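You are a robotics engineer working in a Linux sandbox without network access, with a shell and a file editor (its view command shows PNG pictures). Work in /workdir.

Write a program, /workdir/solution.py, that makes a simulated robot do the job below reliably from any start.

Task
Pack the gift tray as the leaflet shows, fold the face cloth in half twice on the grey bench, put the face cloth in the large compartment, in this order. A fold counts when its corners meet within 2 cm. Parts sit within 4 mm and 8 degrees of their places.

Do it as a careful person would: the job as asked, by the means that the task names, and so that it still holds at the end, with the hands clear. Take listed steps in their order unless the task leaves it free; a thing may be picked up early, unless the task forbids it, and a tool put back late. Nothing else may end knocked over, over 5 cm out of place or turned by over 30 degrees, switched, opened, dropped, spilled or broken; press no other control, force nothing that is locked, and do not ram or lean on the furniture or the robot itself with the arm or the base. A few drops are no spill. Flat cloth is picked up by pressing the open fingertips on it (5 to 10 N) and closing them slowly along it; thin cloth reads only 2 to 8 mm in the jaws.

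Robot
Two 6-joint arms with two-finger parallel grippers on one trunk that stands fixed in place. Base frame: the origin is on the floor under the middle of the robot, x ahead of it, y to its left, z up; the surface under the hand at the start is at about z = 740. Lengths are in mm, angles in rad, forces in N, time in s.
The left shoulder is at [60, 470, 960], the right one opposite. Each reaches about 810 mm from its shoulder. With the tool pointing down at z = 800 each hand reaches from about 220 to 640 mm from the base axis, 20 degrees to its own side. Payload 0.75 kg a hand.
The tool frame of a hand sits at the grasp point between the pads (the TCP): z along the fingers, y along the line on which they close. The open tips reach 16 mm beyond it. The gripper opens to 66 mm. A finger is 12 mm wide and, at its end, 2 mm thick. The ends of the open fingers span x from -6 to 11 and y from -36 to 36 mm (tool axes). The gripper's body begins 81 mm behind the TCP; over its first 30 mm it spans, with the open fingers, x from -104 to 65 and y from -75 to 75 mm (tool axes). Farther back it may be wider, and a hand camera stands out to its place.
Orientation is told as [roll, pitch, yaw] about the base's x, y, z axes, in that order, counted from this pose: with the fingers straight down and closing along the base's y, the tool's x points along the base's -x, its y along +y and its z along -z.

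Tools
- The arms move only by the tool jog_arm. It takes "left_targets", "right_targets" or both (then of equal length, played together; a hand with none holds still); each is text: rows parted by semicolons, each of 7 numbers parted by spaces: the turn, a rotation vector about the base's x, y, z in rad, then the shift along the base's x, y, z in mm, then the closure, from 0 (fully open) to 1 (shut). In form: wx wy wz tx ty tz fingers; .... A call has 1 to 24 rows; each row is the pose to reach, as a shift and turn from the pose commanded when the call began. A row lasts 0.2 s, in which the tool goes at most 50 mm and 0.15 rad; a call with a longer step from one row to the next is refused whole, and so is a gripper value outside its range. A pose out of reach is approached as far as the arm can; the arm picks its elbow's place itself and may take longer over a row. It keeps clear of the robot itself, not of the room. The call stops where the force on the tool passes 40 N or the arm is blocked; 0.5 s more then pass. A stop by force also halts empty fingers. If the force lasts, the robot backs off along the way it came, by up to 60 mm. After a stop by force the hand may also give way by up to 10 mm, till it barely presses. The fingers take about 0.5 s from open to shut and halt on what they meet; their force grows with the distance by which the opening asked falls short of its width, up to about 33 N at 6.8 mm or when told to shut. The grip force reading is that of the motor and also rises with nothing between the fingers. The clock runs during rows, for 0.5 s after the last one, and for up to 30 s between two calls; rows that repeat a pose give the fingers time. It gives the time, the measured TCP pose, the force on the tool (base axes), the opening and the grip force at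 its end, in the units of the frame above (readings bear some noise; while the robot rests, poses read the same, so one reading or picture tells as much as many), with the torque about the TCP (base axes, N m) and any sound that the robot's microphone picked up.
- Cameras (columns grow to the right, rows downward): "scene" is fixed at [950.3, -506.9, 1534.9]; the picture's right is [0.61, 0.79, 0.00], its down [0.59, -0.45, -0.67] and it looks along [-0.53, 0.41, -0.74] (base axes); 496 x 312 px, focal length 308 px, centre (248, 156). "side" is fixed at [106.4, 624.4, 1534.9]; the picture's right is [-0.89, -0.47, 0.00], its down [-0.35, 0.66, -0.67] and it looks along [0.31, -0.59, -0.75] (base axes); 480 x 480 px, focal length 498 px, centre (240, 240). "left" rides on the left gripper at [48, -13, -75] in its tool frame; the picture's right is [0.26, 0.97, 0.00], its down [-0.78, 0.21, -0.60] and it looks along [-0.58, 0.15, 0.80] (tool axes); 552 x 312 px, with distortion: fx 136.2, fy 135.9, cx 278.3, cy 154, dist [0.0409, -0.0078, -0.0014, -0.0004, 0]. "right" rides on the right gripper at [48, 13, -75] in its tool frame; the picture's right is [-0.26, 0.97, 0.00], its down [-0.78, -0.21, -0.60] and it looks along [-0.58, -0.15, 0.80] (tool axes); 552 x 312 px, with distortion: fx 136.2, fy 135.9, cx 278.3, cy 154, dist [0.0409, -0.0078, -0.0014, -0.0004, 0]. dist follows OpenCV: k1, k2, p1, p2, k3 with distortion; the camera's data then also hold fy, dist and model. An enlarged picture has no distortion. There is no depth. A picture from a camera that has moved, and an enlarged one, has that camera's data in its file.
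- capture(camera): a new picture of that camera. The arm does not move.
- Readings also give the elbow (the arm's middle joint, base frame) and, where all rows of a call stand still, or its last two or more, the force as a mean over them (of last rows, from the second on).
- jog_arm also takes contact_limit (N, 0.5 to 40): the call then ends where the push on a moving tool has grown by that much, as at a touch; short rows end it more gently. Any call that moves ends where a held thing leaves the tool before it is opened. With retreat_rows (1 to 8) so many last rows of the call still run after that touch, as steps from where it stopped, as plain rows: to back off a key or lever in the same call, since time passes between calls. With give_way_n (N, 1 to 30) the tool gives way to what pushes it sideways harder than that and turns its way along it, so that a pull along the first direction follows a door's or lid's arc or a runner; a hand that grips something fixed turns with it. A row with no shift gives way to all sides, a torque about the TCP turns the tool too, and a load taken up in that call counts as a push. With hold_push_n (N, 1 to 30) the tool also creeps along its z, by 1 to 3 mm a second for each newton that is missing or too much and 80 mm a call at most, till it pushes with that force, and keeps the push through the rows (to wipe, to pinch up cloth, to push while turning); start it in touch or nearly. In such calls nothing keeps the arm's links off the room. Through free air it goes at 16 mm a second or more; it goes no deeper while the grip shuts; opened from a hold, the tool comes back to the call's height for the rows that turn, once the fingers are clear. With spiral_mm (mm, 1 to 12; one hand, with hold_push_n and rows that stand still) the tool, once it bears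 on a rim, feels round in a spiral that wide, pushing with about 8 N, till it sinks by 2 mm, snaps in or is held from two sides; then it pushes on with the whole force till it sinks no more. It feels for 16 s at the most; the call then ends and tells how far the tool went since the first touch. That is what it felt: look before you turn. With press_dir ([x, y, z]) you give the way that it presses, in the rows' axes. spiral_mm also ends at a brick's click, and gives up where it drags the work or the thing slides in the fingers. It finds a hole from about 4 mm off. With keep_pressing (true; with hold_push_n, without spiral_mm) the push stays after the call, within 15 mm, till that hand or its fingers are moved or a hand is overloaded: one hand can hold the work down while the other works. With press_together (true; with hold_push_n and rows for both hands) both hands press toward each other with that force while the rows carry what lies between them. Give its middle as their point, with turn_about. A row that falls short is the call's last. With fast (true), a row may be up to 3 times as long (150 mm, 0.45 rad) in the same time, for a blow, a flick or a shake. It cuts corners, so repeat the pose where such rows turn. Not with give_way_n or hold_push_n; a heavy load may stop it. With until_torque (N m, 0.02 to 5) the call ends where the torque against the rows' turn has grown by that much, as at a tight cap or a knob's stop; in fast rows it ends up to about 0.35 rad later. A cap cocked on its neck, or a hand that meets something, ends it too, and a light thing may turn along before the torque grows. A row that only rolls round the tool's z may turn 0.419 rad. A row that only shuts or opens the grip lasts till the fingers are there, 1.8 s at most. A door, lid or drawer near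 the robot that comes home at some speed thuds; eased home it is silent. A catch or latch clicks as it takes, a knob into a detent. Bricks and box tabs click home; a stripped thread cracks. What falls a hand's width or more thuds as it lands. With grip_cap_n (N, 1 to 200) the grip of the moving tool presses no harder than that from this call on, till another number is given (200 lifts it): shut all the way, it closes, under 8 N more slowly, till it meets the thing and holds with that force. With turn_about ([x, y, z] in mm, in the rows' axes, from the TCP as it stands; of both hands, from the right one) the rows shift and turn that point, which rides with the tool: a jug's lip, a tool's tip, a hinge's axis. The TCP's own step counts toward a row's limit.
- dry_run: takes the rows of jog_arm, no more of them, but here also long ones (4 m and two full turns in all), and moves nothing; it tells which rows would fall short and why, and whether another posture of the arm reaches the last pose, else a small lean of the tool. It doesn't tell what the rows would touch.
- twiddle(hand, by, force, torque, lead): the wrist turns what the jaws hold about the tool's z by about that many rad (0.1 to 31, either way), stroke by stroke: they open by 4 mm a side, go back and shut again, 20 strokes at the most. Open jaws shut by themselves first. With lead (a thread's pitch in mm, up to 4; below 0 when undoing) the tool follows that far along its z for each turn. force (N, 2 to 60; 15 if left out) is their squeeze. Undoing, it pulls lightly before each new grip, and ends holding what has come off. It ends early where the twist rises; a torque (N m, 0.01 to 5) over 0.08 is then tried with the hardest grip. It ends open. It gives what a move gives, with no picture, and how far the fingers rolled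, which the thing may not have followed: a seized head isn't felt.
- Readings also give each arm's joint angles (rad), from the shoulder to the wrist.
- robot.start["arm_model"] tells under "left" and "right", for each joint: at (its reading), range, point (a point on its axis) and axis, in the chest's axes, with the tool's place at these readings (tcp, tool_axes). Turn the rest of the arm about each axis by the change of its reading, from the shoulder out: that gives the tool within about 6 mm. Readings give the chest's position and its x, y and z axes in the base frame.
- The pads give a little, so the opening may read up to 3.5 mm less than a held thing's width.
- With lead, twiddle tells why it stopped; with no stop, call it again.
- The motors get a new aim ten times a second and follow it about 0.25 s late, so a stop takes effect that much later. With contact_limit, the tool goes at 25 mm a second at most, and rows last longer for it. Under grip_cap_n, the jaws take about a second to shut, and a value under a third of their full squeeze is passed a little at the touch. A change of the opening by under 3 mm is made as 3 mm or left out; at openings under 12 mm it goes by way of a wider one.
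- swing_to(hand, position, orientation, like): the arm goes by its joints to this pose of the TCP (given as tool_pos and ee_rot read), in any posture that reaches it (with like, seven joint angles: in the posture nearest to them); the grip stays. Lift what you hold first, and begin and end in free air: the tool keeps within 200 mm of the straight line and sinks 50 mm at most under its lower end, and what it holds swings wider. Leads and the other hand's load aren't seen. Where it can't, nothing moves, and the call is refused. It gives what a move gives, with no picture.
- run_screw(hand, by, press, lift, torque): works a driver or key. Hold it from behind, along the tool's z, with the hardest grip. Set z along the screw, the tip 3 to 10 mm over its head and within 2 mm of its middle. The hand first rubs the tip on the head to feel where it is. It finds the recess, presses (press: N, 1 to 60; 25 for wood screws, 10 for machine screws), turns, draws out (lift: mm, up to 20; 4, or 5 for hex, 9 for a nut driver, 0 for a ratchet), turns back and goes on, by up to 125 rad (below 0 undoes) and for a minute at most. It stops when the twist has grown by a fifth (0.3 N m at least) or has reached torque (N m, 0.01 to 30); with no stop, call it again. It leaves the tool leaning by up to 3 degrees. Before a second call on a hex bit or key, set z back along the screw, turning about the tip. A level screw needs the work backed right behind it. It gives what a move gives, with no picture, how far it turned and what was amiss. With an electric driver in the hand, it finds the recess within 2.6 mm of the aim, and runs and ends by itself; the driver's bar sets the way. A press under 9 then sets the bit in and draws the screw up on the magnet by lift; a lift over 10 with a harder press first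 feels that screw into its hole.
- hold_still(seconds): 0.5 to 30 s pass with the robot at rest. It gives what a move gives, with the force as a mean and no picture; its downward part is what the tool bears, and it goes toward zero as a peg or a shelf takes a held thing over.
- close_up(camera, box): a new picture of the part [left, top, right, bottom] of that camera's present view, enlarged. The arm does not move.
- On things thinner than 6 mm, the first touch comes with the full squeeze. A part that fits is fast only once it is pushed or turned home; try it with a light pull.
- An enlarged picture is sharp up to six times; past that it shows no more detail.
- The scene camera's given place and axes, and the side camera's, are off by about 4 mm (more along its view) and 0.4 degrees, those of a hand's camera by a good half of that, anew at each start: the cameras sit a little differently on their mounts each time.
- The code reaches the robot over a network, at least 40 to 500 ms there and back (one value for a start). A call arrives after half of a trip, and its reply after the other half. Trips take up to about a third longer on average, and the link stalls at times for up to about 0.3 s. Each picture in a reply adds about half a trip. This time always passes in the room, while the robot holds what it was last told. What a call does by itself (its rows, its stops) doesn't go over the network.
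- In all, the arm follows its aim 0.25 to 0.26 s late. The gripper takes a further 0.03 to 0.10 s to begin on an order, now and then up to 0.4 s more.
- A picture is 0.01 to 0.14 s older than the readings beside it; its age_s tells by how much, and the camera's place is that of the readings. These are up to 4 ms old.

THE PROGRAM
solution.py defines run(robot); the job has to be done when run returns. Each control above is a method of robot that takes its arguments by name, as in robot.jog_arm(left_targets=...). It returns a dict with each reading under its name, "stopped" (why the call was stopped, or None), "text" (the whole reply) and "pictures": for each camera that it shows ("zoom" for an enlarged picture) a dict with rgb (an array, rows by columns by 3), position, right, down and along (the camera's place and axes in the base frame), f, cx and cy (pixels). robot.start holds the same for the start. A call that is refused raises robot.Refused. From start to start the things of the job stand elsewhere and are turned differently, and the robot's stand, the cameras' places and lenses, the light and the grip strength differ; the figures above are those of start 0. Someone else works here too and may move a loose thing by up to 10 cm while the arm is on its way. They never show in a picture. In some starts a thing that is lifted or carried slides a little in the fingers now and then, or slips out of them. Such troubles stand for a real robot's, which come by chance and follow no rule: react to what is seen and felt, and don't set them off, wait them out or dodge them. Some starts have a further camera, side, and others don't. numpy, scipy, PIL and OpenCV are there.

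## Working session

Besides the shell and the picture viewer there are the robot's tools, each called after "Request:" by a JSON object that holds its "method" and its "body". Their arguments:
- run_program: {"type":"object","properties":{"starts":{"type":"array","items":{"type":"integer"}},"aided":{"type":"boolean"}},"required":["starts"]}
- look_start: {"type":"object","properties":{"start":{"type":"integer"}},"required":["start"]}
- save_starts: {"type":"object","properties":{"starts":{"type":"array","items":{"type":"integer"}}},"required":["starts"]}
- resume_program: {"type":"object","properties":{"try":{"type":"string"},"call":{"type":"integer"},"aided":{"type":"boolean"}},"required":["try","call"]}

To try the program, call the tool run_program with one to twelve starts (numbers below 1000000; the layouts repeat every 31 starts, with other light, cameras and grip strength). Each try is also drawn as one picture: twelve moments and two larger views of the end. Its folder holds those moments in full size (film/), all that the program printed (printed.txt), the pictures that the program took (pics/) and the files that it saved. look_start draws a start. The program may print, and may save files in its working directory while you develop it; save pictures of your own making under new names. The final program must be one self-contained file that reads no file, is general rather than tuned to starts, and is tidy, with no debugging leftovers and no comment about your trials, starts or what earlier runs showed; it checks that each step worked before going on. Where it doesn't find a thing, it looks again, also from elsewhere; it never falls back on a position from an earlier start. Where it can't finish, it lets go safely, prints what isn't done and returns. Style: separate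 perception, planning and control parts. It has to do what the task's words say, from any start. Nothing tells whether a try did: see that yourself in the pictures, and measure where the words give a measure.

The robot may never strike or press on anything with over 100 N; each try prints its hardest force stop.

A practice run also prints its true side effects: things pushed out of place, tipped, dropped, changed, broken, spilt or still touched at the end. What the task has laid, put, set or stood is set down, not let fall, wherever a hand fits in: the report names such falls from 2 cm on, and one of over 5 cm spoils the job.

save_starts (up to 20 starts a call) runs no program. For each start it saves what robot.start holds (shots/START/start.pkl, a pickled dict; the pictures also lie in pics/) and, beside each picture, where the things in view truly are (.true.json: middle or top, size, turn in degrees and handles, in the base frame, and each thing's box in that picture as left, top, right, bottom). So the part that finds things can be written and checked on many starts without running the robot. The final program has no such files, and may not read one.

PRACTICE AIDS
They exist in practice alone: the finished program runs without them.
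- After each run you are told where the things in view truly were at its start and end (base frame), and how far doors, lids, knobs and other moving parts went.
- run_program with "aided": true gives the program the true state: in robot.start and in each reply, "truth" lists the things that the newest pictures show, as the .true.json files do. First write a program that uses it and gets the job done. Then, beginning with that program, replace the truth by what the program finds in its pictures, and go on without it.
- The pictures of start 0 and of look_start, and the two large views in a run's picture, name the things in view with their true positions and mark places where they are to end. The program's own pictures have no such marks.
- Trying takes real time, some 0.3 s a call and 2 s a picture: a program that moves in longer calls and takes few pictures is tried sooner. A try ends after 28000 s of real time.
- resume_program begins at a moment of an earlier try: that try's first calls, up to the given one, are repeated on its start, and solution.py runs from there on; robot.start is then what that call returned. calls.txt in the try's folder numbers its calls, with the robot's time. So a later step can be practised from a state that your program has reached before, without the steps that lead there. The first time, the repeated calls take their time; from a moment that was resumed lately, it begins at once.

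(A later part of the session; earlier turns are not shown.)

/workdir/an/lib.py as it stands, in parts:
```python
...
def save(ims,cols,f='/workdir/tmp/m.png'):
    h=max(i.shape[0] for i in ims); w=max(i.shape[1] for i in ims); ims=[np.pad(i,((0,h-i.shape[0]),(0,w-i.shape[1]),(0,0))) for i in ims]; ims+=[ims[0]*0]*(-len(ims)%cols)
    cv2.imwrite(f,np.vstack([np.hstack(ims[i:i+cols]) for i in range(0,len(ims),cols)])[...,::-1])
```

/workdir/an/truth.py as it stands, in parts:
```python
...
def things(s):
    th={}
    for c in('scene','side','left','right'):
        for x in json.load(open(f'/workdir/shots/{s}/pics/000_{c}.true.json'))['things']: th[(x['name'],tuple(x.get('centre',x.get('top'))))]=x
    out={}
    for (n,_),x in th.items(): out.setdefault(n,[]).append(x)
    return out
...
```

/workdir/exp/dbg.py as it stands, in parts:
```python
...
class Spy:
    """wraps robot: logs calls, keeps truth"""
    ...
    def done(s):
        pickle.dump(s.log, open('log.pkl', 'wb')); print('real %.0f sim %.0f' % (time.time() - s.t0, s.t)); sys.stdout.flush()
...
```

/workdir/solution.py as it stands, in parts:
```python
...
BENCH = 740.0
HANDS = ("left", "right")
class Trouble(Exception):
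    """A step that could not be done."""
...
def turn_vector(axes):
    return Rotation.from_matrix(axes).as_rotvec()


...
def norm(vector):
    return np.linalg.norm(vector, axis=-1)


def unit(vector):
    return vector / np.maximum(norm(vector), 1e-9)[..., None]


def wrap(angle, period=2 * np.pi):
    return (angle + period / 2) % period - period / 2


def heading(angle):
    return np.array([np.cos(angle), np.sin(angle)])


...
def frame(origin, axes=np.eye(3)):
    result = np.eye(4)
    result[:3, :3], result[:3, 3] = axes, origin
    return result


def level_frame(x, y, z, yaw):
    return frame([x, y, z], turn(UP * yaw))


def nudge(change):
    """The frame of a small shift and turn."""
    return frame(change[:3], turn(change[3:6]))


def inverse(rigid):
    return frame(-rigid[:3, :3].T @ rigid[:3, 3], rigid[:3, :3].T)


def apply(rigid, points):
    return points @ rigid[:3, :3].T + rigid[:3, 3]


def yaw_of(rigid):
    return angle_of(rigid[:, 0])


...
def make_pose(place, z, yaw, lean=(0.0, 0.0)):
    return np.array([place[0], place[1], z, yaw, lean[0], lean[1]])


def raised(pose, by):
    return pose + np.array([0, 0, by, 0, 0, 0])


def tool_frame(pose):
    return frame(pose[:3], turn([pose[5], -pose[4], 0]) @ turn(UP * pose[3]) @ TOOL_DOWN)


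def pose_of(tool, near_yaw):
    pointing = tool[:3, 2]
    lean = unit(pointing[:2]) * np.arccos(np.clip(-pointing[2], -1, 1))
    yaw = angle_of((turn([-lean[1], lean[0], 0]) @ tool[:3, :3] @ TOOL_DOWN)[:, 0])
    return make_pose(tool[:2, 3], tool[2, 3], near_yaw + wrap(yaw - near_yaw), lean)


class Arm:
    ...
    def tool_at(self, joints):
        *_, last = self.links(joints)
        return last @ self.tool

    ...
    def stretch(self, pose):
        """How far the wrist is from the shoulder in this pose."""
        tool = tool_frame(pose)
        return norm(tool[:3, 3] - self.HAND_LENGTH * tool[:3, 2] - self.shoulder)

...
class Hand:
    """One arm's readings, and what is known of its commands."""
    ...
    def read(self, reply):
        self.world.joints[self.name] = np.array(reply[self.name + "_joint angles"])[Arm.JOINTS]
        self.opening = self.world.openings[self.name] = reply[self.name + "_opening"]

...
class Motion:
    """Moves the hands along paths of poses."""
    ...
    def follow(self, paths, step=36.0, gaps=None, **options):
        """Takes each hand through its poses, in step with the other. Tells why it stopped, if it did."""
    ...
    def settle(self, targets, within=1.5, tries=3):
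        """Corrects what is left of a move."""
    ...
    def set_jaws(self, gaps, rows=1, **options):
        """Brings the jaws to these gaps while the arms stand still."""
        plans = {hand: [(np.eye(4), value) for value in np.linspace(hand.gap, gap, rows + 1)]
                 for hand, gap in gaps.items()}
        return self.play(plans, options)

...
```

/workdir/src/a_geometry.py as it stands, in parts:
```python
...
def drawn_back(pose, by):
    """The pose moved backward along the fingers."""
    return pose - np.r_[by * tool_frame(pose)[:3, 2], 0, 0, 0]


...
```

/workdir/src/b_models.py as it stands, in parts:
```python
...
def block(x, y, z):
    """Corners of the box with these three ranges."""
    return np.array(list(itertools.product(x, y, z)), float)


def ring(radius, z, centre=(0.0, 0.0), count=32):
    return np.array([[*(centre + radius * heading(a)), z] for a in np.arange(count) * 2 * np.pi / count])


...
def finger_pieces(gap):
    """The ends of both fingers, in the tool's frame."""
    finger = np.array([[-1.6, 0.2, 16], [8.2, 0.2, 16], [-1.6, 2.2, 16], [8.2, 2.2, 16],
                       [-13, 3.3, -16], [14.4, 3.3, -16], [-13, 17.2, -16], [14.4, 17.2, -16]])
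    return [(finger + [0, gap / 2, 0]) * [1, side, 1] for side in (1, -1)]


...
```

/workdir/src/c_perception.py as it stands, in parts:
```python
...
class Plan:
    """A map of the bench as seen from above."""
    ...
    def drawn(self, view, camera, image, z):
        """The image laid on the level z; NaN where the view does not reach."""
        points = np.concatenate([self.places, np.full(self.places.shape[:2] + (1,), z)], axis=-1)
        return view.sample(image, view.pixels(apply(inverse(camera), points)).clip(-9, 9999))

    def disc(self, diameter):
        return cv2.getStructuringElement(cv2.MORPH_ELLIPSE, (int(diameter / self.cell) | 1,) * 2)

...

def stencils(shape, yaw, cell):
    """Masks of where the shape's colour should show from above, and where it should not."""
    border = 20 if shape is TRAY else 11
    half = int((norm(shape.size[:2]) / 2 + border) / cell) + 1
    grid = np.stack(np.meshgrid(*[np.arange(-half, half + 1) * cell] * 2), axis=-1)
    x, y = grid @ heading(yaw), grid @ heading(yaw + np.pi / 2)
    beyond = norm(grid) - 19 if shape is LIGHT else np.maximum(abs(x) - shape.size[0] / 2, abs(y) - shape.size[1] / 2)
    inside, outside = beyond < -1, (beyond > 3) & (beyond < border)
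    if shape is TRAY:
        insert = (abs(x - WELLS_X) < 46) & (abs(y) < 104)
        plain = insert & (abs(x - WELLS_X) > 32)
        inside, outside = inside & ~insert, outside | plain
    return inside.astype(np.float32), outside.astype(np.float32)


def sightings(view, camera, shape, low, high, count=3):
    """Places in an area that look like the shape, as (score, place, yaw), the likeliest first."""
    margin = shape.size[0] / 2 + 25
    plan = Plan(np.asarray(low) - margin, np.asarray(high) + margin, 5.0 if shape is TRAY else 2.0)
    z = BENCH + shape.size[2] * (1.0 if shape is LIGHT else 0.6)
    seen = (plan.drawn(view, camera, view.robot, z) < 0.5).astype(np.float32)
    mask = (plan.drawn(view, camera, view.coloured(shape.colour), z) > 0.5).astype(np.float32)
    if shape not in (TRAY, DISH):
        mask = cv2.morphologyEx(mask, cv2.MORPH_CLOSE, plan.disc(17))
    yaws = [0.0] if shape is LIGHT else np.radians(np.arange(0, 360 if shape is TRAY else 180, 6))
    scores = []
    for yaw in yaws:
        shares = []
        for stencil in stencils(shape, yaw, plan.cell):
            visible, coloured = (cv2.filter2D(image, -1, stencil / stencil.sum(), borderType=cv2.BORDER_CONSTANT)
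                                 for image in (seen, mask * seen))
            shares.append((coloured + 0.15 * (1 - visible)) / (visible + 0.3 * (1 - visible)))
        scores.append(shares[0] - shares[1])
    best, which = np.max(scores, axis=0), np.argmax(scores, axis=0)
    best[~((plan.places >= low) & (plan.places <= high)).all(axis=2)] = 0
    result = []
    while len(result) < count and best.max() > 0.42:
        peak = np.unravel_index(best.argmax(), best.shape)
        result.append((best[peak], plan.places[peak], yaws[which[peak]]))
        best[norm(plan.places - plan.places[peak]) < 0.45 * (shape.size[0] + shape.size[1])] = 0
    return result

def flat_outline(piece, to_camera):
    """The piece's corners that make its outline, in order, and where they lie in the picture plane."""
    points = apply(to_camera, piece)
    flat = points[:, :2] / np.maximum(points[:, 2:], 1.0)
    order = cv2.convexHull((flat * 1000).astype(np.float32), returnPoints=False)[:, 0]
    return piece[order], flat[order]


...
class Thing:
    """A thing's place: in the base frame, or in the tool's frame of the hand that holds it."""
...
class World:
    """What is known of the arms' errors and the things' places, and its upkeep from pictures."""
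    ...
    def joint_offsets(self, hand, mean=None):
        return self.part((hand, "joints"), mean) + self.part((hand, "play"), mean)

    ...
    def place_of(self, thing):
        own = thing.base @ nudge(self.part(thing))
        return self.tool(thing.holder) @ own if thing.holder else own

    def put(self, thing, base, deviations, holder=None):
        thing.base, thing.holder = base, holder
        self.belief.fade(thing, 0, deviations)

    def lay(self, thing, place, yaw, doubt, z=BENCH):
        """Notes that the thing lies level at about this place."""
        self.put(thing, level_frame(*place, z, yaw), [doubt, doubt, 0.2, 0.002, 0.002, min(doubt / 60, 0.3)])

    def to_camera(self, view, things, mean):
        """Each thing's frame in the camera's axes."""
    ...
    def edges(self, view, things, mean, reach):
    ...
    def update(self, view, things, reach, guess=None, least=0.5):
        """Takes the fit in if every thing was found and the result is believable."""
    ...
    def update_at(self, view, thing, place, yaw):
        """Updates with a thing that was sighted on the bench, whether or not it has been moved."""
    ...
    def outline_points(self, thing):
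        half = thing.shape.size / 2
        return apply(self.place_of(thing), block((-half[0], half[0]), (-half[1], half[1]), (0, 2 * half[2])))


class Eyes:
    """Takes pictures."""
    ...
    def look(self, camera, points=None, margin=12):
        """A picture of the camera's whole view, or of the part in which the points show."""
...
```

```bash
cd /workdir; python3 - <<'E'
s=open('src/c_perception.py').read()
a=s.index("def stencils"); b=s.index("def flat_outline")
s=s[:a]+'''def stencils(shape, yaw, cell):
    """Pairs of masks: where the shape's colour should show from above, and where it should not."""
    border = 20 if shape is TRAY else 11
    half = int((norm(shape.size[:2]) / 2 + border) / cell) + 1
    grid = np.stack(np.meshgrid(*[np.arange(-half, half + 1) * cell] * 2), axis=-1)
    x, y = grid @ heading(yaw), grid @ heading(yaw + np.pi / 2)
    beyond = norm(grid) - 19 if shape is LIGHT else np.maximum(abs(x) - shape.size[0] / 2, abs(y) - shape.size[1] / 2)
    inside, outside = beyond < -1, (beyond > 3) & (beyond < border)
    if shape is not TRAY:
        return [(inside, outside)]
    insert = (abs(x - WELLS_X) < 46) & (abs(y) < 104)
    cut_out = (abs(x - WELLS_X) < 27) & (abs(y) < 49)
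    return [(inside & ~insert, outside), (cut_out, insert & (abs(x - WELLS_X) > 30))]


def sightings(view, camera, shape, low, high, count=3):
    """Places in an area that look like the shape, as (score, place, yaw), the likeliest first."""
    margin = shape.size[0] / 2 + 25
    plan = Plan(np.asarray(low) - margin, np.asarray(high) + margin, 5.0 if shape is TRAY else 2.5)
    z = BENCH + shape.size[2] * (1.0 if shape is LIGHT else 0.5)
    seen = (plan.drawn(view, camera, view.robot, z) < 0.5).astype(np.float32)
    mask = (plan.drawn(view, camera, view.coloured(shape.colour), z) > 0.5).astype(np.float32)
    if shape is not TRAY:
        mask = cv2.morphologyEx(mask, cv2.MORPH_CLOSE, plan.disc(17))

    def share(stencil):
        kernel = (stencil / stencil.sum()).astype(np.float32)
        visible, coloured = (cv2.filter2D(image, -1, kernel, borderType=cv2.BORDER_CONSTANT)
                             for image in (seen, mask * seen))
        return (coloured + 0.15 * (1 - visible)) / (visible + 0.3 * (1 - visible))

    yaws = [0.0] if shape is LIGHT else np.radians(np.arange(0, 360 if shape is TRAY else 180, 7.5))
    scores = [np.mean([share(inside) - share(outside) for inside, outside in stencils(shape, yaw, plan.cell)], axis=0)
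              for yaw in yaws]
    best, which = np.max(scores, axis=0), np.argmax(scores, axis=0)
    best[~((plan.places >= low) & (plan.places <= high)).all(axis=2)] = 0
    result = []
    while len(result) < count and best.max() > 0.42:
        peak = np.unravel_index(best.argmax(), best.shape)
        result.append((best[peak], plan.places[peak], yaws[which[peak]]))
        best[norm(plan.places - plan.places[peak]) < 0.45 * (shape.size[0] + shape.size[1])] = 0
    return result


def covered_bench(world, views, plan, colours):
    """Mask of the cells that show one of the colours in some view and bare bench in none."""
    result = np.zeros(plan.places.shape[:2], bool)
    for z in (BENCH + 3, BENCH + 22):
        taken, bare = np.zeros_like(result), np.zeros_like(result)
        for view in views:
            camera = world.camera(view)
            shown = plan.drawn(view, camera, np.any([view.coloured(colour) for colour in colours], axis=0), z)
            taken |= shown > 0.5
            bare |= (shown < 0.5) & (plan.drawn(view, camera, view.robot, z) < 0.5)
        result |= taken & ~bare
    return cv2.morphologyEx(result.astype(np.uint8), cv2.MORPH_OPEN, plan.disc(12)) > 0


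'''+s[b:]
open('src/c_perception.py','w').write(s)
E
cat > src/d_planning.py <<'E'


# ======================================================================== planning

WORK_AREA = (np.array([235.0, -640.0]), np.array([700.0, 640.0]))
REACH = 588.0
CARRY_HEIGHT = 40.0
TRAVEL_Z = BENCH + 125
GRIP_HEIGHT = {DISH: 8.0, RACK: 12.0, SOAP: 7.0, LIGHT: 10.0}
GRIPPER_BODY = block((-104, 65), (-75, 75), (-111, -81))
RESTING = {"left": make_pose((300, 250), 1020, 0.0, (0.15, 0)), "right": make_pose((300, -290), 1020, 0.0, (0.15, 0))}


def lookouts(hand):
    """Poses from which a hand's camera sees its side of the bench."""
    rest = RESTING[hand]
    side = np.sign(rest[1])
    return [rest, rest + [0, 0, 20, 0, 0.4, 0], make_pose((330, 470 * side), 1040, 0.0, (0.35, 0)),
            make_pose((340, 110 * side), 1000, 0.0, (0.4, -0.2 * side))]


def turned_near(pose, arm):
    """The pose with its yaw counted so that the wrist need not wind round."""
    bearing = arm.bearing(pose)
    return np.r_[pose[:3], bearing + wrap(pose[3] - bearing), pose[4:]]


def strain(arm, pose, far):
    """How awkward a pose near the bench is. The gripper should stay short of x = far, where the leaflet leans."""
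    body = apply(tool_frame(pose), GRIPPER_BODY)
    winding = abs(wrap(pose[3] - arm.bearing(pose)))
    if arm.stretch(pose) > REACH or body[:, 2].min() < BENCH + 35 or winding > 2.7:
        return np.inf
    return norm(pose[4:]) + 0.1 * winding + max(0.0, (body[:, 0] - 0.5 * (body[:, 2] - BENCH)).max() - far) / 40


def best_pose(arm, place, z, yaws, far, sideways=(0.0,)):
    """The least awkward pose at a place that has one of the yaws and leans about its closing line, and its strain."""
    choices = []
    for yaw, lean, side in itertools.product(yaws, np.arange(-0.9, 0.91, 0.05), sideways):
        pose = turned_near(make_pose(place, z, yaw, lean * heading(yaw) + side * heading(yaw + np.pi / 2)), arm)
        choices.append((strain(arm, pose, far) + 4 * abs(side), pose))
    cost, pose = min(choices, key=lambda choice: choice[0])
    return pose, cost


def grasp_pose(arm, shape, place, far):
    """Where the fingers take a part across its width, and the pose's strain."""
    yaws = np.arange(12) * np.pi / 6 if shape is LIGHT else yaw_of(place) + np.array([0, np.pi])
    return best_pose(arm, place[:2, 3], place[2, 3] + GRIP_HEIGHT[shape], yaws, far, (0.0, -0.1, 0.1, -0.2, 0.2))


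def placing_pose(arm, held, goal, yaws):
    """The pose that brings a held part to its goal, turned by that one of the yaws which suits the arm best."""
    poses = [pose_of(goal @ level_frame(0, 0, 0, yaw) @ inverse(held), arm.bearing(goal[:2, 3])) for yaw in yaws]
    return min(poses, key=lambda pose: abs(pose[3] - arm.bearing(pose)) + max(0.0, arm.stretch(pose) - REACH) / 5)


def relay_goal(giver, taker, shape, held, clutter, front):
    """A free place on the bench at which one arm can set a held part down and the other can take it."""
    choices = []
    for x, y, yaw in itertools.product(front + np.arange(0, 200, 12), np.arange(-168, 169, 14), np.radians([90, 110, 70, 130, 50])):
        reach = norm(np.array([x, y]) - taker.shoulder[:2])
        if reach > REACH + 70:
            continue
        goal = level_frame(x, y, BENCH, yaw)
        local = abs(apply(inverse(goal), clutter)[:, :2]) - shape.size[:2] / 2 - [0, 14]
        room = min(norm(np.maximum(local, 0)).min(initial=35), 35)
        pose = placing_pose(giver, held, goal, (0, np.pi))
        if room > 3 and giver.stretch(pose) <= REACH:
            edge = max(0.0, front + 22 + abs(heading(yaw)[0]) * shape.size[0] / 2 - x)
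            choices.append((max(0.0, reach - REACH + 8) / 30 + (35 - room) ** 2 / 250 + edge / 40
                            + 0.3 * abs(yaw - np.pi / 2) + reach / 2000, goal))
    if not choices:
        raise Trouble("no free place between the arms")
    return min(choices, key=lambda choice: choice[0])[1]


def carry_path(start, end, lift, tall, radius, front):
    """Poses from above start to above end that keep low, going round tall things where that is not far.

    lift is the fingertips' height over the held part's foot; tall holds points on the tops of tall things.
    """
    def sampled(via):
        corners = np.array([start[:2], via, end[:2]])
        lengths = np.r_[0, np.cumsum(norm(np.diff(corners, axis=0)) + 1e-6)]
        along = np.linspace(0, lengths[-1], int(lengths[-1] / 28) + 2)
        places = np.array([np.interp(along, lengths, column) for column in corners.T]).T
        gaps = norm(places[:, None] - tall[:, :2]) - radius
        return places, (tall[:, 2] + 12 - 2 * np.maximum(gaps, 0)).max(axis=1, initial=BENCH + CARRY_HEIGHT)

    middle = (start[:2] + end[:2]) / 2
    vias = [np.maximum(middle + [dx, dy], [front + 10, -np.inf]) for dx in range(-150, 91, 30) for dy in (-50, 0, 50)]
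    places, heights = min((sampled(via) for via in [middle, *vias]), key=lambda route: (
        norm(np.diff(route[0], axis=0)).sum() + 3 * (route[1] - BENCH - CARRY_HEIGHT).sum()))
    shares = np.linspace(0, 1, len(places))[:, None]
    return list(np.c_[places, heights + lift, start[3:] + shares * (end[3:] - start[3:])])
E
cat > src/f_packing.py <<'E'


# ========================================================================= the job

class Cell:
    """The robot with its picture of the world, and the skills that both parts of the job use."""

    def __init__(self, robot):
        self.world = World(robot.start)
        self.eyes = Eyes(robot, self.world)
        self.motion = Motion(robot, self.world)
        self.left, self.right = (self.motion.hands[name] for name in HANDS)
        self.tray = Thing(TRAY)

    @property
    def front(self):
        """The least x at which the bench is known to bear."""
        return self.world.outline_points(self.tray)[:, 0].min() - 10

    @property
    def far(self):
        return self.world.outline_points(self.tray)[:, 0].max()

    def go(self, hand, path, **options):
        stopped = self.motion.follow({hand: path}, **options)
        if stopped and "left the tool" not in stopped:
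            self.motion.follow({hand: [raised(hand.pose, 40)]})
        return not stopped

    def travel(self, hand, pose, gap=None):
        """Takes an empty hand to a pose, high enough to pass over everything."""
        here = hand.pose
        path = [pose]
        if norm(pose[:2] - here[:2]) > 60 or abs(pose[3] - here[3]) > 0.5:
            path = [raised(end, max(0.0, TRAVEL_Z - end[2])) for end in (here, pose)] + path
        return self.go(hand, path, gaps={hand: hand.gap if gap is None else gap})

    def rest(self, *hands):
        for hand in hands:
            if norm(hand.pose[:3] - RESTING[hand.name][:3]) > 30 or norm(hand.pose[3:] - RESTING[hand.name][3:]) > 0.15:
                self.travel(hand, RESTING[hand.name])

    def calibrate_cameras(self):
        """Finds how each hand's camera sits on its mount from where the fingertips show."""
        for hand in (self.left, self.right):
            tips = apply(hand.tool, np.vstack(finger_pieces(hand.opening)))
            self.world.update(self.eyes.look(hand.name, tips), [Thing(FINGERS)], 18)

    def search(self, things, others=()):
        """Finds the things on the bench, looking from more places until all are clearly seen."""
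        found = {thing.shape: [] for thing in things}
        taken = [self.world.place_of(other)[:2, 3] for other in others if other.base is not None]
        hands = (self.right, self.left) if TRAY in found else (self.left, self.right)
        stations = [(hand, lookouts(hand.name)[k]) for ks in ((0, 1), (2, 3)) for hand in hands for k in ks]
        for number, (hand, pose) in enumerate([*stations[:4], (None, None), *stations[4:]]):
            if hand:
                self.rest(self.left if hand is self.right else self.right)
                self.travel(hand, pose, Hand.WIDEST)
            view = self.eyes.look(hand.name if hand else "scene")
            for shape, best in found.items():
                for sighting in sightings(view, self.world.camera(view), shape, *WORK_AREA):
                    if shape is TRAY or not (self.in_tray(sighting[1]) or any(norm(sighting[1] - p) < 40 for p in taken)):
                        best.append(sighting)
            chosen = choose_sightings(things, found)
            if number % 2 and all(thing in chosen and chosen[thing][0] > CLEAR_SCORE[thing.shape] for thing in things):
                break
        for thing, (_, place, yaw) in chosen.items():
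            self.world.lay(thing, place, yaw, 30)
        missing = [thing.shape.name for thing in things if thing not in chosen]
        if missing:
            raise Trouble("not found: " + ", ".join(missing))

    def in_tray(self, place):
        local = apply(inverse(self.world.place_of(self.tray)), np.array([*place, BENCH]))
        return bool((abs(local[:2]) < TRAY.size[:2] / 2 + 10).all())

    def resight(self, hand, thing, radius, others=()):
        """Finds a thing anew near where it was, from where the hand is."""
        place = self.world.place_of(thing)[:3, 3]
        view = self.eyes.look(hand.name, place + ring(radius + thing.shape.size[0] / 2, 0))
        rivals = [self.world.place_of(other)[:2, 3] for other in others if other.shape.colour == thing.shape.colour]
        found = sightings(view, self.world.camera(view), thing.shape, place[:2] - radius, place[:2] + radius)
        for score, spot, yaw in sorted(found, key=lambda s: norm(s[1] - place[:2]) / 400 - s[0]):
            if thing.shape is TRAY or not (self.in_tray(spot) or any(norm(spot - rival) < 30 for rival in rivals)):
                if self.world.update_at(view, thing, spot, yaw):
                    return True
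        return False

    def survey_tray(self):
        """Finds the tray, and learns the right arm's errors from two views of it."""
        for _ in range(3):
            self.search([self.tray])
            seen = 0
            for x, z, yaw in ((-40, 210, 0.0), (-60, 130, np.pi / 2)):
                tray = self.world.place_of(self.tray)
                place = apply(tray, np.array([x, 0, 0]))
                self.travel(self.right, turned_near(make_pose(place, BENCH + z, yaw_of(tray) + yaw), self.right.arm))
                seen += self.resight(self.right, self.tray, 70)
            if seen == 2:
                return
        raise Trouble("the tray was not found")


CLEAR_SCORE = {TRAY: 0.6, DISH: 0.6, RACK: 0.8, SOAP: 0.72, LIGHT: 0.86}


def choose_sightings(things, found):
    """Gives each thing its best sighting, no two at one place."""
    chosen = {}
    ranked = sorted(((shape, sighting) for shape, group in found.items() for sighting in group),
                    key=lambda entry: CLEAR_SCORE[entry[0]] - entry[1][0])
    for shape, sighting in ranked:
        waiting = [thing for thing in things if thing.shape is shape and thing not in chosen]
        if waiting and all(norm(sighting[1] - other[1]) > 45 for other in chosen.values()):
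            chosen[waiting[0]] = sighting
    return chosen


class Packer:
    """Puts the five parts in the tray."""

    def __init__(self, cell):
        self.cell, self.world, self.eyes, self.motion = cell, cell.world, cell.eyes, cell.motion
        self.parts = [Thing(shape) for shape in (DISH, RACK, SOAP, LIGHT, LIGHT)]
        self.packed = []
        self.clutter = self.tall = np.zeros((0, 3))

    def goal(self, part):
        """Where the leaflet has the part."""
        tray = self.world.place_of(self.cell.tray)
        index = self.parts.index(part)
        y, z = ((0, TRAY_FLOOR), (0, 7.0), (0, 30.0), (-WELLS_Y, TRAY_FLOOR), (WELLS_Y, TRAY_FLOOR))[index]
        return tray @ level_frame(WELLS_X, y, z, np.pi / 2)

    def others(self, part):
        return [other for other in self.parts if other is not part and other not in self.packed]

    def run(self):
        self.cell.search(self.parts)
        for part in self.parts:
            for _ in range(6):
                if self.pack(part):
                    self.packed.append(part)
                    break
            else:
                raise Trouble("the %s is not in its place" % part.shape.name)

    def pack(self, part):
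        """One attempt to bring the part from where it is to its place."""
        cell = self.cell
        if not cell.in_tray(self.world.place_of(part)[:2, 3]):
            self.map_bench(part)
        costs = {hand: grasp_pose(hand.arm, part.shape, self.world.place_of(part), cell.far)[1]
                 for hand in (cell.left, cell.right)}
        if costs[cell.right] > max(0.45, costs[cell.left]):
            cell.rest(cell.right)
            if not (self.take(cell.left, part) and self.relay(part)):
                return self.lost(part)
        cell.rest(cell.left)
        if not (self.take(cell.right, part) and self.insert(part)):
            return self.lost(part)
        return self.seated(part)

    def lost(self, part):
        """Looks for a part that is not where it was thought to be."""
        print("LOST", part.shape.name)
        part.holder = None
        self.cell.search([part], self.others(part))
        return False

    def map_bench(self, part):
        """Notes what lies between the arms, and what is too tall to carry things over."""
        self.cell.rest(self.cell.left, self.cell.right)
        views = [self.eyes.look(name) for name in HANDS]
        plan = Plan((WORK_AREA[0][0], -330), (640, 330), 6.0)
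        cloth = plan.places[covered_bench(self.world, views, plan, ["purple"])]
        clutter = plan.places[covered_bench(self.world, views, plan, ["purple", "pink", "teal", "brown"])]
        own = self.world.place_of(part)[:2, 3]
        clutter = np.vstack([clutter[norm(clutter - own) > norm(part.shape.size[:2]) / 2 + 8], cloth])
        self.clutter = np.c_[clutter, np.full(len(clutter), BENCH)]
        self.tall = np.c_[cloth, np.full(len(cloth), BENCH + 58)][::3]

    def take(self, hand, part):
        """Grips the part, having looked at it from high and from close above."""
        shape, world = part.shape, self.world
        gap = min(shape.size[1] + 18, Hand.WIDEST)

        def grasp():
            pose, cost = grasp_pose(hand.arm, shape, world.place_of(part), self.cell.far)
            if np.isinf(cost):
                raise Trouble("the %s is out of reach" % shape.name)
            return pose

        self.cell.travel(hand, drawn_back(grasp(), 115), Hand.WIDEST)
        if not self.cell.resight(hand, part, 110, self.others(part)):
            return False
        for attempt in range(5):
            pose = grasp()
            hover = raised(pose, shape.size[2] - GRIP_HEIGHT[shape] + 14)
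            if attempt and norm((hover - hand.pose)[:2]) < 2.0 and norm((hover - hand.pose)[3:]) < 0.04:
                break
            if norm((hover - hand.pose)[:2]) > 40:
                self.cell.travel(hand, raised(hover, 45))
            self.cell.go(hand, [hover])
            self.motion.settle({hand: hover}, 2.5, 2)
            view = self.eyes.look(hand.name, world.outline_points(part))
            if not (world.update(view, [part], 12) or self.cell.resight(hand, part, 60, self.others(part))):
                return False
        print("take", hand.name, shape.name, attempt, hover - hand.pose)
        if not self.cell.go(hand, [pose], step=12, gaps={hand: gap}):
            return False
        print("  down", pose - hand.pose)
        self.motion.settle({hand: pose}, 2.0, 1)
        self.motion.set_jaws({hand: 0.0})
        print("  shut", pose - hand.pose, hand.opening)
        if abs(hand.opening - shape.size[1] + 1.5) > 4.5:
            self.let_go(hand, part)
            return False
        self.note_held(hand, part)
        return True

    def note_held(self, hand, part):
        """Counts the part's place from the tool, whose jaws have centred it."""
        held = inverse(hand.tool) @ self.world.place_of(part)
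        across = np.array([0.0, 1.0, 0.0])
        upright = unit(held[:3, 2] * [1, 0, 1])
        held = frame(held[:3, 3] * [1, 0, 1], np.array([np.cross(across, upright), across, upright]).T)
        self.world.put(part, held, [3.0, 0.8, 3.0, 0.02, 0.06, 0.015], hand.name)

    def let_go(self, hand, part):
        place = self.world.place_of(part)
        self.motion.set_jaws({hand: min(part.shape.size[1] + 14, Hand.WIDEST)}, rows=3)
        self.world.lay(part, place[:2, 3], yaw_of(place), 2.5, place[2, 3])
        self.cell.go(hand, [raised(hand.pose, 30), drawn_back(raised(hand.pose, 30), 40)], step=20)

    def held(self, hand, part):
        return inverse(hand.tool) @ self.world.place_of(part)

    def check_hold(self, hand, part, around=()):
        """Measures how the part sits in the fingers, and where the hand is over the things around it."""
        if abs(hand.opening - part.shape.size[1] + 1.5) > 6:
            return False
        points = self.world.outline_points(part)
        if around:
            points = np.vstack([points, points.mean(axis=0) + ring(75, -10)])
        view = self.eyes.look(hand.name, points)
        for doubt in (1.0, 6.0, 14.0):
            self.world.put(part, self.held(hand, part) if doubt < 0 else part.base @ nudge(self.world.part(part)),
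                           [1.5 * doubt, 0.6, 1.2 * doubt, 0.015, 0.025 * doubt, 0.012], hand.name)
            if self.world.update(view, [part], 5 + 2 * doubt):
                break
        else:
            print("  hold not seen")
        if around and not self.world.update(view, [part, *around], 8, least=0.35):
            print("  around not seen")
        return True

    def carry(self, hand, part, end):
        """Lifts the part and carries it low to above the end pose."""
        start = hand.pose
        lift = start[2] - self.world.place_of(part)[2, 3]
        stack = [self.world.outline_points(other) for other in self.packed if other.shape is SOAP]
        path = carry_path(start, end, lift, np.vstack([self.tall, *stack]), part.shape.size[0] / 2 + 12, self.cell.front)
        return self.cell.go(hand, path, step=30)

    def relay(self, part):
        """Sets the part that the left hand holds down where the right hand can take it."""
        cell, hand = self.cell, self.cell.left
        if not (cell.go(hand, [raised(hand.pose, 20)], step=10) and self.check_hold(hand, part)):
            return False
        goal = relay_goal(hand.arm, cell.right.arm, part.shape, self.held(hand, part), self.clutter, cell.front)
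        if not (self.carry(hand, part, placing_pose(hand.arm, self.held(hand, part), goal, (0, np.pi)))
                and self.check_hold(hand, part)):
            return False
        pose = placing_pose(hand.arm, self.held(hand, part), goal, (0, np.pi))
        if not cell.go(hand, [raised(pose, 12), raised(pose, -3)], step=10):
            return False
        self.motion.settle({hand: raised(pose, -3)}, 3.0, 1)
        print("relay", goal[:3, 3], pose - hand.pose)
        self.let_go(hand, part)
        self.world.lay(part, self.world.place_of(part)[:2, 3], yaw_of(self.world.place_of(part)), 3)
        return cell.resight(hand, part, 40, self.others(part))

    def insert(self, part):
        """Lowers the part that the right hand holds into its place."""
        cell, hand, world = self.cell, self.cell.right, self.world
        depth = {DISH: 8.0, RACK: 15.0, SOAP: 0.0, LIGHT: 8.0}[part.shape]

        def target():
            return placing_pose(hand.arm, self.held(hand, part), self.goal(part), (0, np.pi))

        if not (cell.go(hand, [raised(hand.pose, 20)], step=10) and self.check_hold(hand, part)
                and self.carry(hand, part, target()) and self.check_hold(hand, part, [cell.tray])):
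            return False
        for attempt in range(6):
            hover = raised(target(), depth + 6)
            miss = hover - hand.pose
            print("  hover", miss)
            if attempt and norm(miss[:2]) < 0.9 and abs(miss[3]) < 0.01 and norm(miss[4:]) < 0.03:
                break
            if not cell.go(hand, [hover], step=12):
                return False
            self.motion.settle({hand: hover}, 0.8, 2)
            if not self.check_hold(hand, part, [cell.tray]):
                return False
        pose = target()
        if not cell.go(hand, [raised(pose, -3)], step=5):
            return False
        print("  in", pose - hand.pose)
        if hand.pose[2] - pose[2] > max(3.5, depth / 2):
            self.motion.set_jaws({hand: 0.0}, rows=4, hold_push_n=8, spiral_mm=5)
            print("  spiral", pose - hand.pose)
            hand.lead = np.zeros(6)
        self.let_go(hand, part)
        return True

    def seated(self, part):
        """Whether the part is seen to sit in its place."""
        goal = self.goal(part)
        self.world.put(part, goal, [3, 3, 4, 0.05, 0.05, 0.05])
        view = self.eyes.look("right", np.vstack([self.world.outline_points(part), goal[:3, 3] + ring(80, 0)]))
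        seen = self.world.update(view, [part, self.cell.tray], 10, least=0.35)
        off = inverse(self.goal(part)) @ self.world.place_of(part)
        print("seated", seen, off[:3, 3], np.degrees(turn_vector(off[:3, :3])))
        return True
E
cat > exp/spy2.py <<'E'
_look=Eyes.look
def _spy_look(self,camera,points=None,margin=12):
    v=_look(self,camera,points,margin); v.n=self.robot.n; v.truth=self.robot.truth; return v
Eyes.look=_spy_look
def _draw(w,view,ths,mean,k=2):
    im=cv2.resize((255*(view.rgb/255).clip(0,1)**.7).astype(np.uint8),None,fx=k,fy=k,interpolation=cv2.INTER_CUBIC)
    for P,u,n,o,_ in w.edges(view,ths,mean,2.5):
        for a,b in zip(u,o): cv2.circle(im,(int((a[0]*k+k/2-.5)*8),int((a[1]*k+k/2-.5)*8)),9,(0,255,0) if abs(b)<1 else (255,255,0) if abs(b)<1.5 else (255,0,0),-1,cv2.LINE_AA,3)
    return im
_fit=World.fit; _cnt=[0]; FITS=[]
def _spy_fit(self,view,things,reaches,guess=None):
    m,S,q=_fit(self,view,things,reaches,guess); c=m-self.belief.mean; _cnt[0]+=1
    txt=''
    for t in things:
        if t.shape is FINGERS or not view.truth: continue
        own=t.base@nudge(self.part(t,m)); P=self.arms[t.holder].tool_at(self.joints[t.holder]+self.joint_offsets(t.holder,m))@own if t.holder else own
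        cen=apply(P,np.array([0,0,t.shape.size[2]/2])); tr=[np.array(x['centre']) for x in view.truth if x['name']==t.shape.name]
        if tr: txt+=' err %s'%(cen-min(tr,key=lambda x:norm(x-cen))).round(1)
    print('   fit n%d %s %s q=%s surprise %.0f%s'%(view.n,view.camera,[t.shape.name[-5:] for t in things],np.round(q,2),c@np.linalg.solve(self.belief.spread,c),txt)); sys.stdout.flush()
    Image.fromarray(_draw(self,view,things,m)).save('f%03d_%03d.jpg'%(view.n,_cnt[0]),quality=88)
    FITS.append((view.n,view.camera,view.focal,view.centre,[(t.shape.name,T,t.holder) for t,T in zip(things,self.to_camera(view,things,m))],self.edges(view,things,m,3),q))
    return m,S,q
World.fit=_spy_fit
E
cat > exp/p1.py <<'E'
def run(robot):
    sys.stdout=open('out.txt','w')
    b=Spy(robot); pickle.dump(robot.start,open('start.pkl','wb'))
    try:
        cell=Cell(b); cell.calibrate_cameras(); cell.survey_tray()
        Packer(cell).run(); cell.rest(cell.left,cell.right)
        for h in HANDS: print(h,np.degrees(cell.world.part((h,'joints'))),cell.world.part((h,'mount'))[:3])
    except Exception:
        import traceback; traceback.print_exc(file=sys.stdout)
    pickle.dump(FITS,open('fits.pkl','wb')); b.done()
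E
cat > tools/mk.sh <<'E'
#!/bin/sh
cd /workdir; cat src/*.py exp/dbg.py exp/spy2.py "$@" > solution.py; python3 -m py_compile solution.py
E
chmod +x tools/mk.sh; tools/mk.sh exp/p1.py
```

```text
(no output)
```

Request:
{"method": "run_program", "body": {"starts": [4,15], "aided": true}}

```text
start 4: the program ran to its end; ended at 382 s after 274 calls; force stops 0; side effects: none; picture: runs/010_start4/film.png
truly, at the start (base frame, mm): soap dish middle [391.0, 278.0, 749.0], turned -69.0 degrees; slatted rack middle [366.0, 428.0, 751.0], turned 73.0 degrees; guest soap middle [474.0, 166.0, 751.0], turned -1.0 degrees; tea light middle [379.0, 128.0, 752.0], turned -151.0 degrees; tea light middle [475.0, 435.0, 752.0], turned -123.0 degrees; face cloth middle [416.0, -56.0, 762.0], its own corners [[454.0, 12.0, 744.0], [368.0, -36.0, 743.0], [375.0, -193.0, 743.0], [519.0, -22.0, 744.0]], 33% lying open; grey bench top [632.0, -52.0, 740.0], turned -90.0 degrees; large compartment top [477.0, -352.0, 744.0], turned -90.0 degrees; gift tray middle [427.0, -352.0, 754.0], turned -90.0 degrees; gift leaflet middle [737.0, 68.0, 873.0], turned -73.0 degrees
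truly, at the end (base frame, mm): soap dish middle [329.0, -349.0, 753.0], turned -89.0 degrees; slatted rack middle [331.0, -348.0, 759.0], turned -89.0 degrees; guest soap middle [333.0, -350.0, 782.0], turned -90.0 degrees; tea light middle [332.0, -429.0, 756.0], turned -153.0 degrees; tea light middle [329.0, -268.0, 756.0], turned 174.0 degrees; face cloth middle [416.0, -56.0, 762.0], its own corners [[454.0, 12.0, 744.0], [368.0, -36.0, 743.0], [375.0, -193.0, 743.0], [519.0, -22.0, 744.0]], 33% lying open; grey bench top [632.0, -52.0, 740.0], turned -90.0 degrees; large compartment top [474.0, -347.0, 744.0], turned -89.0 degrees; gift tray middle [424.0, -348.0, 754.0], turned -89.0 degrees

start 15: the program ran to its end; ended at 291 s after 237 calls; force stops 0; side effects: none; picture: runs/010_start15/film.png
truly, at the start (base frame, mm): soap dish middle [567.0, 146.0, 749.0], turned -96.0 degrees; slatted rack middle [327.0, 319.0, 751.0], turned -70.0 degrees; guest soap middle [325.0, 197.0, 751.0], turned -11.0 degrees; tea light middle [464.0, 209.0, 752.0], turned 17.0 degrees; tea light middle [520.0, 443.0, 752.0], turned 109.0 degrees; face cloth middle [430.0, -28.0, 762.0], its own corners [[435.0, 53.0, 749.0], [376.0, -32.0, 743.0], [452.0, -169.0, 743.0], [499.0, 48.0, 745.0]], 33% lying open; grey bench top [632.0, -52.0, 740.0], turned -90.0 degrees; large compartment top [477.0, -352.0, 744.0], turned -90.0 degrees; gift tray middle [427.0, -352.0, 754.0], turned -90.0 degrees
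truly, at the end (base frame, mm): soap dish middle [327.0, -350.0, 753.0], turned 89.0 degrees; slatted rack middle [325.0, -353.0, 759.0], turned -91.0 degrees; guest soap middle [331.0, -352.0, 782.0], turned -91.0 degrees; tea light middle [328.0, -431.0, 756.0], turned -14.0 degrees; tea light middle [330.0, -272.0, 756.0], turned 46.0 degrees; face cloth middle [430.0, -28.0, 762.0], its own corners [[435.0, 53.0, 749.0], [376.0, -32.0, 743.0], [452.0, -169.0, 743.0], [499.0, 48.0, 745.0]], 33% lying open; grey bench top [632.0, -52.0, 740.0], turned -90.0 degrees; large compartment top [471.0, -353.0, 744.0], turned -91.0 degrees; gift tray middle [421.0, -353.0, 754.0], turned -91.0 degrees
```

```bash
cd /workdir; cut -c1-200 runs/010_start4/out.txt | head -120
```

```text
   fit n1 left ['ngers'] q=[1.] surprise 1
   fit n2 right ['ngers'] q=[0.99] surprise 2
   fit n9 right [' tray'] q=[0.94] surprise 3 err [  1.3 -12.4   0. ]
   fit n11 right [' tray'] q=[0.98] surprise 1 err [  2.  -10.8  -0. ]
   fit n21 left [' dish'] q=[0.91] surprise 2 err [ 8.5 12.2 -0. ]
   fit n24 left [' dish'] q=[0.84] surprise 13 err [-2.7 -4.9 -0. ]
   fit n26 left [' dish'] q=[0.79] surprise 3 err [ 0.2 -6.9 -0. ]
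   fit n28 left [' dish'] q=[0.83] surprise 0 err [ 0.8 -7.5 -0. ]
take left soap dish 3 [-0.5  -1.56 -0.12  0.   -0.01  0.  ]
  down [-0.35  3.24 -2.34 -0.   -0.01  0.01]
  shut [-1.46 -3.69 -0.29  0.    0.   -0.01] 57.2
   fit n33 left [' dish'] q=[0.91] surprise 4 err [ 1.3 -6.5  1.8]
   fit n35 left [' dish'] q=[0.8] surprise 1 err [-3.2 -3.7  3.3]
relay [293.04 -14.   740.  ] [-5.82  2.94 -2.94  0.   -0.01  0.02]
   fit n40 left [' dish'] q=[0.86] surprise 4 err [ 4. -6. -0.]
   fit n43 right [' dish'] q=[0.97] surprise 1 err [ 4.2 -5.9 -0. ]
   fit n46 right [' dish'] q=[0.75] surprise 6 err [ 4.7 -5.3 -0. ]
take right soap dish 1 [ 1.55  0.94  5.68 -0.    0.    0.  ]
  down [-1.    1.18 -2.46  0.    0.    0.  ]
  shut [-1.62 -0.02 -2.2   0.   -0.   -0.  ] 57.2
   fit n50 right [' dish'] q=[0.83] surprise 2 err [ 3.3 -5.1  2.1]
   fit n52 right [' dish'] q=[0.88] surprise 1 err [ 1.  -5.   1.4]
   fit n52 right [' dish', ' tray'] q=[0.9  0.87] surprise 0 err [ 1.2 -4.9  1.7] err [ 1.4 -8.2 -0. ]
  hover [ -4.79  -6.02 -35.72  -0.    -0.01  -0.02]
   fit n56 right [' dish'] q=[0.82] surprise 0 err [ 1.  -4.8  1.2]
   fit n56 right [' dish', ' tray'] q=[0.81 0.93] surprise 1 err [ 1.1 -4.6  1.7] err [ 1.  -8.4 -0. ]
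  hover [ 0.02  0.07  0.31  0.   -0.    0.  ]
  in [-1.34 -1.07 -1.17  0.   -0.   -0.01]
   fit n60 right [' dish', ' tray'] q=[0.94 0.85] surprise 1 err [ 1.1 -5.4  0.8] err [ 0.5 -8.4 -0. ]
seated True [-0.   -1.64  0.86] [-0.73  1.49  0.23]
   fit n65 left [' rack'] q=[0.93] surprise 4 err [3.3 2.8 0.6]
   fit n67 left [' rack'] q=[0.97] surprise 4 err [3.8 1.2 0.6]
   fit n69 left [' rack'] q=[0.98] surprise 1 err [3.9 1.2 0.6]
take left slatted rack 2 [-1.36 -0.29  1.45 -0.   -0.   -0.  ]
  down [ 2.03  0.13  0.05 -0.   -0.   -0.  ]
  shut [-0.98 -0.54  0.59 -0.   -0.    0.  ] 47.2
   fit n74 left [' rack'] q=[0.99] surprise 0 err [5.9 0.6 0.4]
   fit n77 left [' rack'] q=[0.96] surprise 0 err [ 5.  -0.6 -0.7]
relay [293.78 -14.   740.  ] [0.27 0.96 1.02 0.   0.01 0.  ]
   fit n81 left [' rack'] q=[0.98] surprise 0 err [ 4.2 -2.7  0.5]
   fit n84 right [' rack'] q=[0.99] surprise 5 err [ 3.8 -4.1  0.5]
   fit n88 right [' rack'] q=[0.98] surprise 1 err [ 3.7 -4.2  0.5]
   fit n91 right [' rack'] q=[0.99] surprise 0 err [ 3.6 -4.4  0.5]
   fit n95 right [' rack'] q=[0.98] surprise 1 err [ 3.6 -4.4  0.5]
take right slatted rack 3 [ 1.57 -0.88  0.65  0.    0.01 -0.  ]
  down [ 0.12 -3.87 -8.   -0.   -0.01 -0.02]
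  shut [-2.17  3.1   0.86  0.   -0.    0.01] 47.2
   fit n100 right [' rack'] q=[0.96] surprise 0 err [ 1.8 -4.   0.2]
   fit n102 right [' rack'] q=[0.83] surprise 0 err [ 1.  -3.5 -0.2]
   fit n102 right [' rack', ' tray'] q=[0.83 0.85] surprise 1 err [ 2.3 -3.4  0.6] err [ 1.4 -6.6 -0.1]
  hover [ -4.87  -3.24 -27.12  -0.01  -0.01  -0.03]
   fit n106 right [' rack'] q=[0.99] surprise 0 err [ 1.  -3.8  0.2]
   fit n106 right [' rack', ' tray'] q=[0.99 0.73] surprise 0 err [ 1.  -3.9  0.3] err [ 1.4 -6.6 -0.1]
  hover [-0.55 -0.64  1.06  0.01  0.    0.  ]
  in [-2.47 -0.96 -3.58  0.   -0.01 -0.01]
   fit n110 right [' rack', ' tray'] q=[0.96 0.71] surprise 15 err [ 7.8 -2.8  2.7] err [ 8.4 -5.8 -0.1]
seated True [0.81 0.5  3.45] [-0.67  0.09  0.23]
   fit n115 left [' soap'] q=[0.99] surprise 0 err [ 5.2 -0.1 -0. ]
   fit n119 left [' soap'] q=[0.73] surprise 1 err [ 4.7  0.  -0. ]
   fit n123 left [' soap'] q=[0.75] surprise 1 err [ 4.6 -0.   0. ]
take left guest soap 2 [-0.2  -0.79  1.29  0.   -0.   -0.01]
  down [-0.62  0.1  -6.99 -0.   -0.    0.01]
  shut [-3.25  2.34 -0.24 -0.   -0.01  0.01] 43.1
   fit n128 left [' soap'] q=[0.54] surprise 1 err [5.  0.5 0.1]
   fit n130 left [' soap'] q=[0.48] surprise 0 err [ 5.8 -1.2 -0.3]
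   fit n130 left [' soap'] q=[0.52] surprise 0 err [ 5.8 -1.2 -0. ]
relay [294.82 -28.   740.  ] [-0.73 -0.11 -0.6   0.   -0.01  0.  ]
   fit n134 left [' soap'] q=[0.88] surprise 1 err [ 4.1 -2.4 -0. ]
   fit n137 right [' soap'] q=[0.95] surprise 1 err [ 4.8 -2.1 -0. ]
   fit n140 right [' soap'] q=[0.89] surprise 2 err [ 4.4 -2.5  0. ]
take right guest soap 1 [0.88 0.42 1.37 0.01 0.01 0.  ]
  down [-0.34  1.17  0.91  0.   -0.    0.  ]
  shut [-0.81 -0.31  0.91 -0.   -0.01 -0.  ] 43.0
   fit n144 right [' soap'] q=[0.77] surprise 1 err [ 3.4 -2.6  1.2]
   fit n146 right [' soap'] q=[0.87] surprise 0 err [ 3.  -3.1  0.1]
   fit n146 right [' soap', ' tray'] q=[0.87 0.74] surprise 10 err [ 7.5 -2.7  0.7] err [ 8.5 -5.1 -0.2]
  hover [-10.18  -6.96 -18.96   0.02  -0.02  -0.04]
   fit n150 right [' soap'] q=[0.88] surprise 0 err [ 5.2 -3.6  0.5]
   fit n150 right [' soap', ' tray'] q=[0.88 0.82] surprise 2 err [ 6.1 -4.   0.7] err [ 8.4 -5.3 -0.2]
  hover [-3.78 -1.3  -0.91 -0.01 -0.01 -0.  ]
   fit n154 right [' soap'] q=[0.81] surprise 0 err [ 6.6 -2.9  1.3]
   fit n154 right [' soap', ' tray'] q=[0.81 0.76] surprise 0 err [ 6.8 -2.7  1.4] err [ 8.4 -5.2 -0.2]
  hover [ 0.55  0.5   0.42 -0.01 -0.    0.01]
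  in [-0.58  1.28 -1.44  0.01 -0.   -0.  ]
   fit n158 right [' soap', ' tray'] q=[0.91 0.66] surprise 2 err [ 7.2 -2.9  1.3] err [ 7.  -5.2 -0.2]
seated True [-0.61 -2.16  2.49] [ 0.08  0.   -0.43]
   fit n163 left ['light'] q=[0.96] surprise 4 err [2.5 1.1 0. ]
   fit n165 left ['light'] q=[0.99] surprise 2 err [4.2 0.1 0. ]
   fit n167 left ['light'] q=[0.97] surprise 1 err [ 4.5 -0.1  0. ]
take left tea light 2 [ 0.01  0.12 -0.45 -0.01 -0.    0.  ]
  down [ 0.96 -0.98 -1.3   0.    0.    0.  ]
  shut [ 0.91 -0.92 -0.36  0.    0.    0.  ] 36.5
   fit n171 left ['light'] q=[0.83] surprise 1 err [4.7 0.5 0.4]
   fit n173 left ['light'] q=[0.99] surprise 0 err [ 5.8  0.7 -0.7]
relay [294.85 -56.   740.  ] [-1.37  0.6   0.95 -0.   -0.02  0.  ]
   fit n177 left ['light'] q=[0.95] surprise 0 err [5.2 1.2 0. ]
   fit n180 right ['light'] q=[1.] surprise 3 err [5.5 0.  0. ]
   fit n183 right ['light'] q=[0.98] surprise 1 err [ 4.9 -0.5  0.1]
take right tea light 1 [-0.2  -0.23  3.27  0.01  0.    0.  ]
  down [ 2.51 -0.58 -0.85 -0.01  0.   -0.  ]
  shut [-4.    0.42 -1.08  0.   -0.01 -0.  ] 36.4
   fit n188 right ['light'] q=[0.96] surprise 0 err [ 4.7 -0.   0.1]
   fit n190 right ['light'] q=[0.8] surprise 0 err [ 5.3 -4.1  0.7]
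   fit n190 right ['light', ' tray'] q=[0.84 0.53] surprise 1 err [ 5.  -3.4  0.7] err [ 7.3 -4.8 -0.2]
  hover [  0.85  -0.6  -32.98  -0.     0.01  -0.02]
   fit n194 right ['light'] q=[0.93] surprise 2 err [ 4.8 -3.5  1.6]
   fit n194 right ['light', ' tray'] q=[0.93 0.63] surprise 0 err [ 4.8 -3.8  1.8] err [ 7.4 -4.8 -0.2]
  hover [-1.02 -1.23 -2.14  0.   -0.01 -0.02]
   fit n198 right ['light'] q=[0.99] surprise 0 err [ 4.7 -4.2  0.9]
   fit n198 right ['light', ' tray'] q=[0.99 0.67] surprise 0 err [ 4.8 -4.4  1. ] err [ 7.4 -4.8 -0.2]
  hover [-0.95  0.48 -1.28  0.   -0.01 -0.  ]
   fit n201 right ['light'] q=[1.] surprise 0 err [ 3.9 -3.4  1. ]
   fit n201 right ['light', ' tray'] q=[1.   0.67] surprise 0 err [ 4.1 -3.4  1.1] err [ 7.4 -4.8 -0.2]
  hover [-0.24 -0.5   0.58 -0.   -0.    0.  ]
  in [-1.74  2.1  -0.35  0.02 -0.    0.  ]
   fit n205 right ['light', ' tray'] q=[1.   0.74] surprise 5 err [ 3.5 -4.1  0. ] err [ 5.4 -5.5 -0.2]
seated True [-2.24 -0.44  0.28] [ 0.12 -0.37 -0.12]
   fit n210 left ['light'] q=[0.96] surprise 3 err [0.7 2.7 0. ]
   fit n212 left ['light'] q=[0.99] surprise 0 err [1.3 2.5 0. ]
   fit n215 left ['light'] q=[0.99] surprise 1 err [1.4 2.4 0. ]
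```

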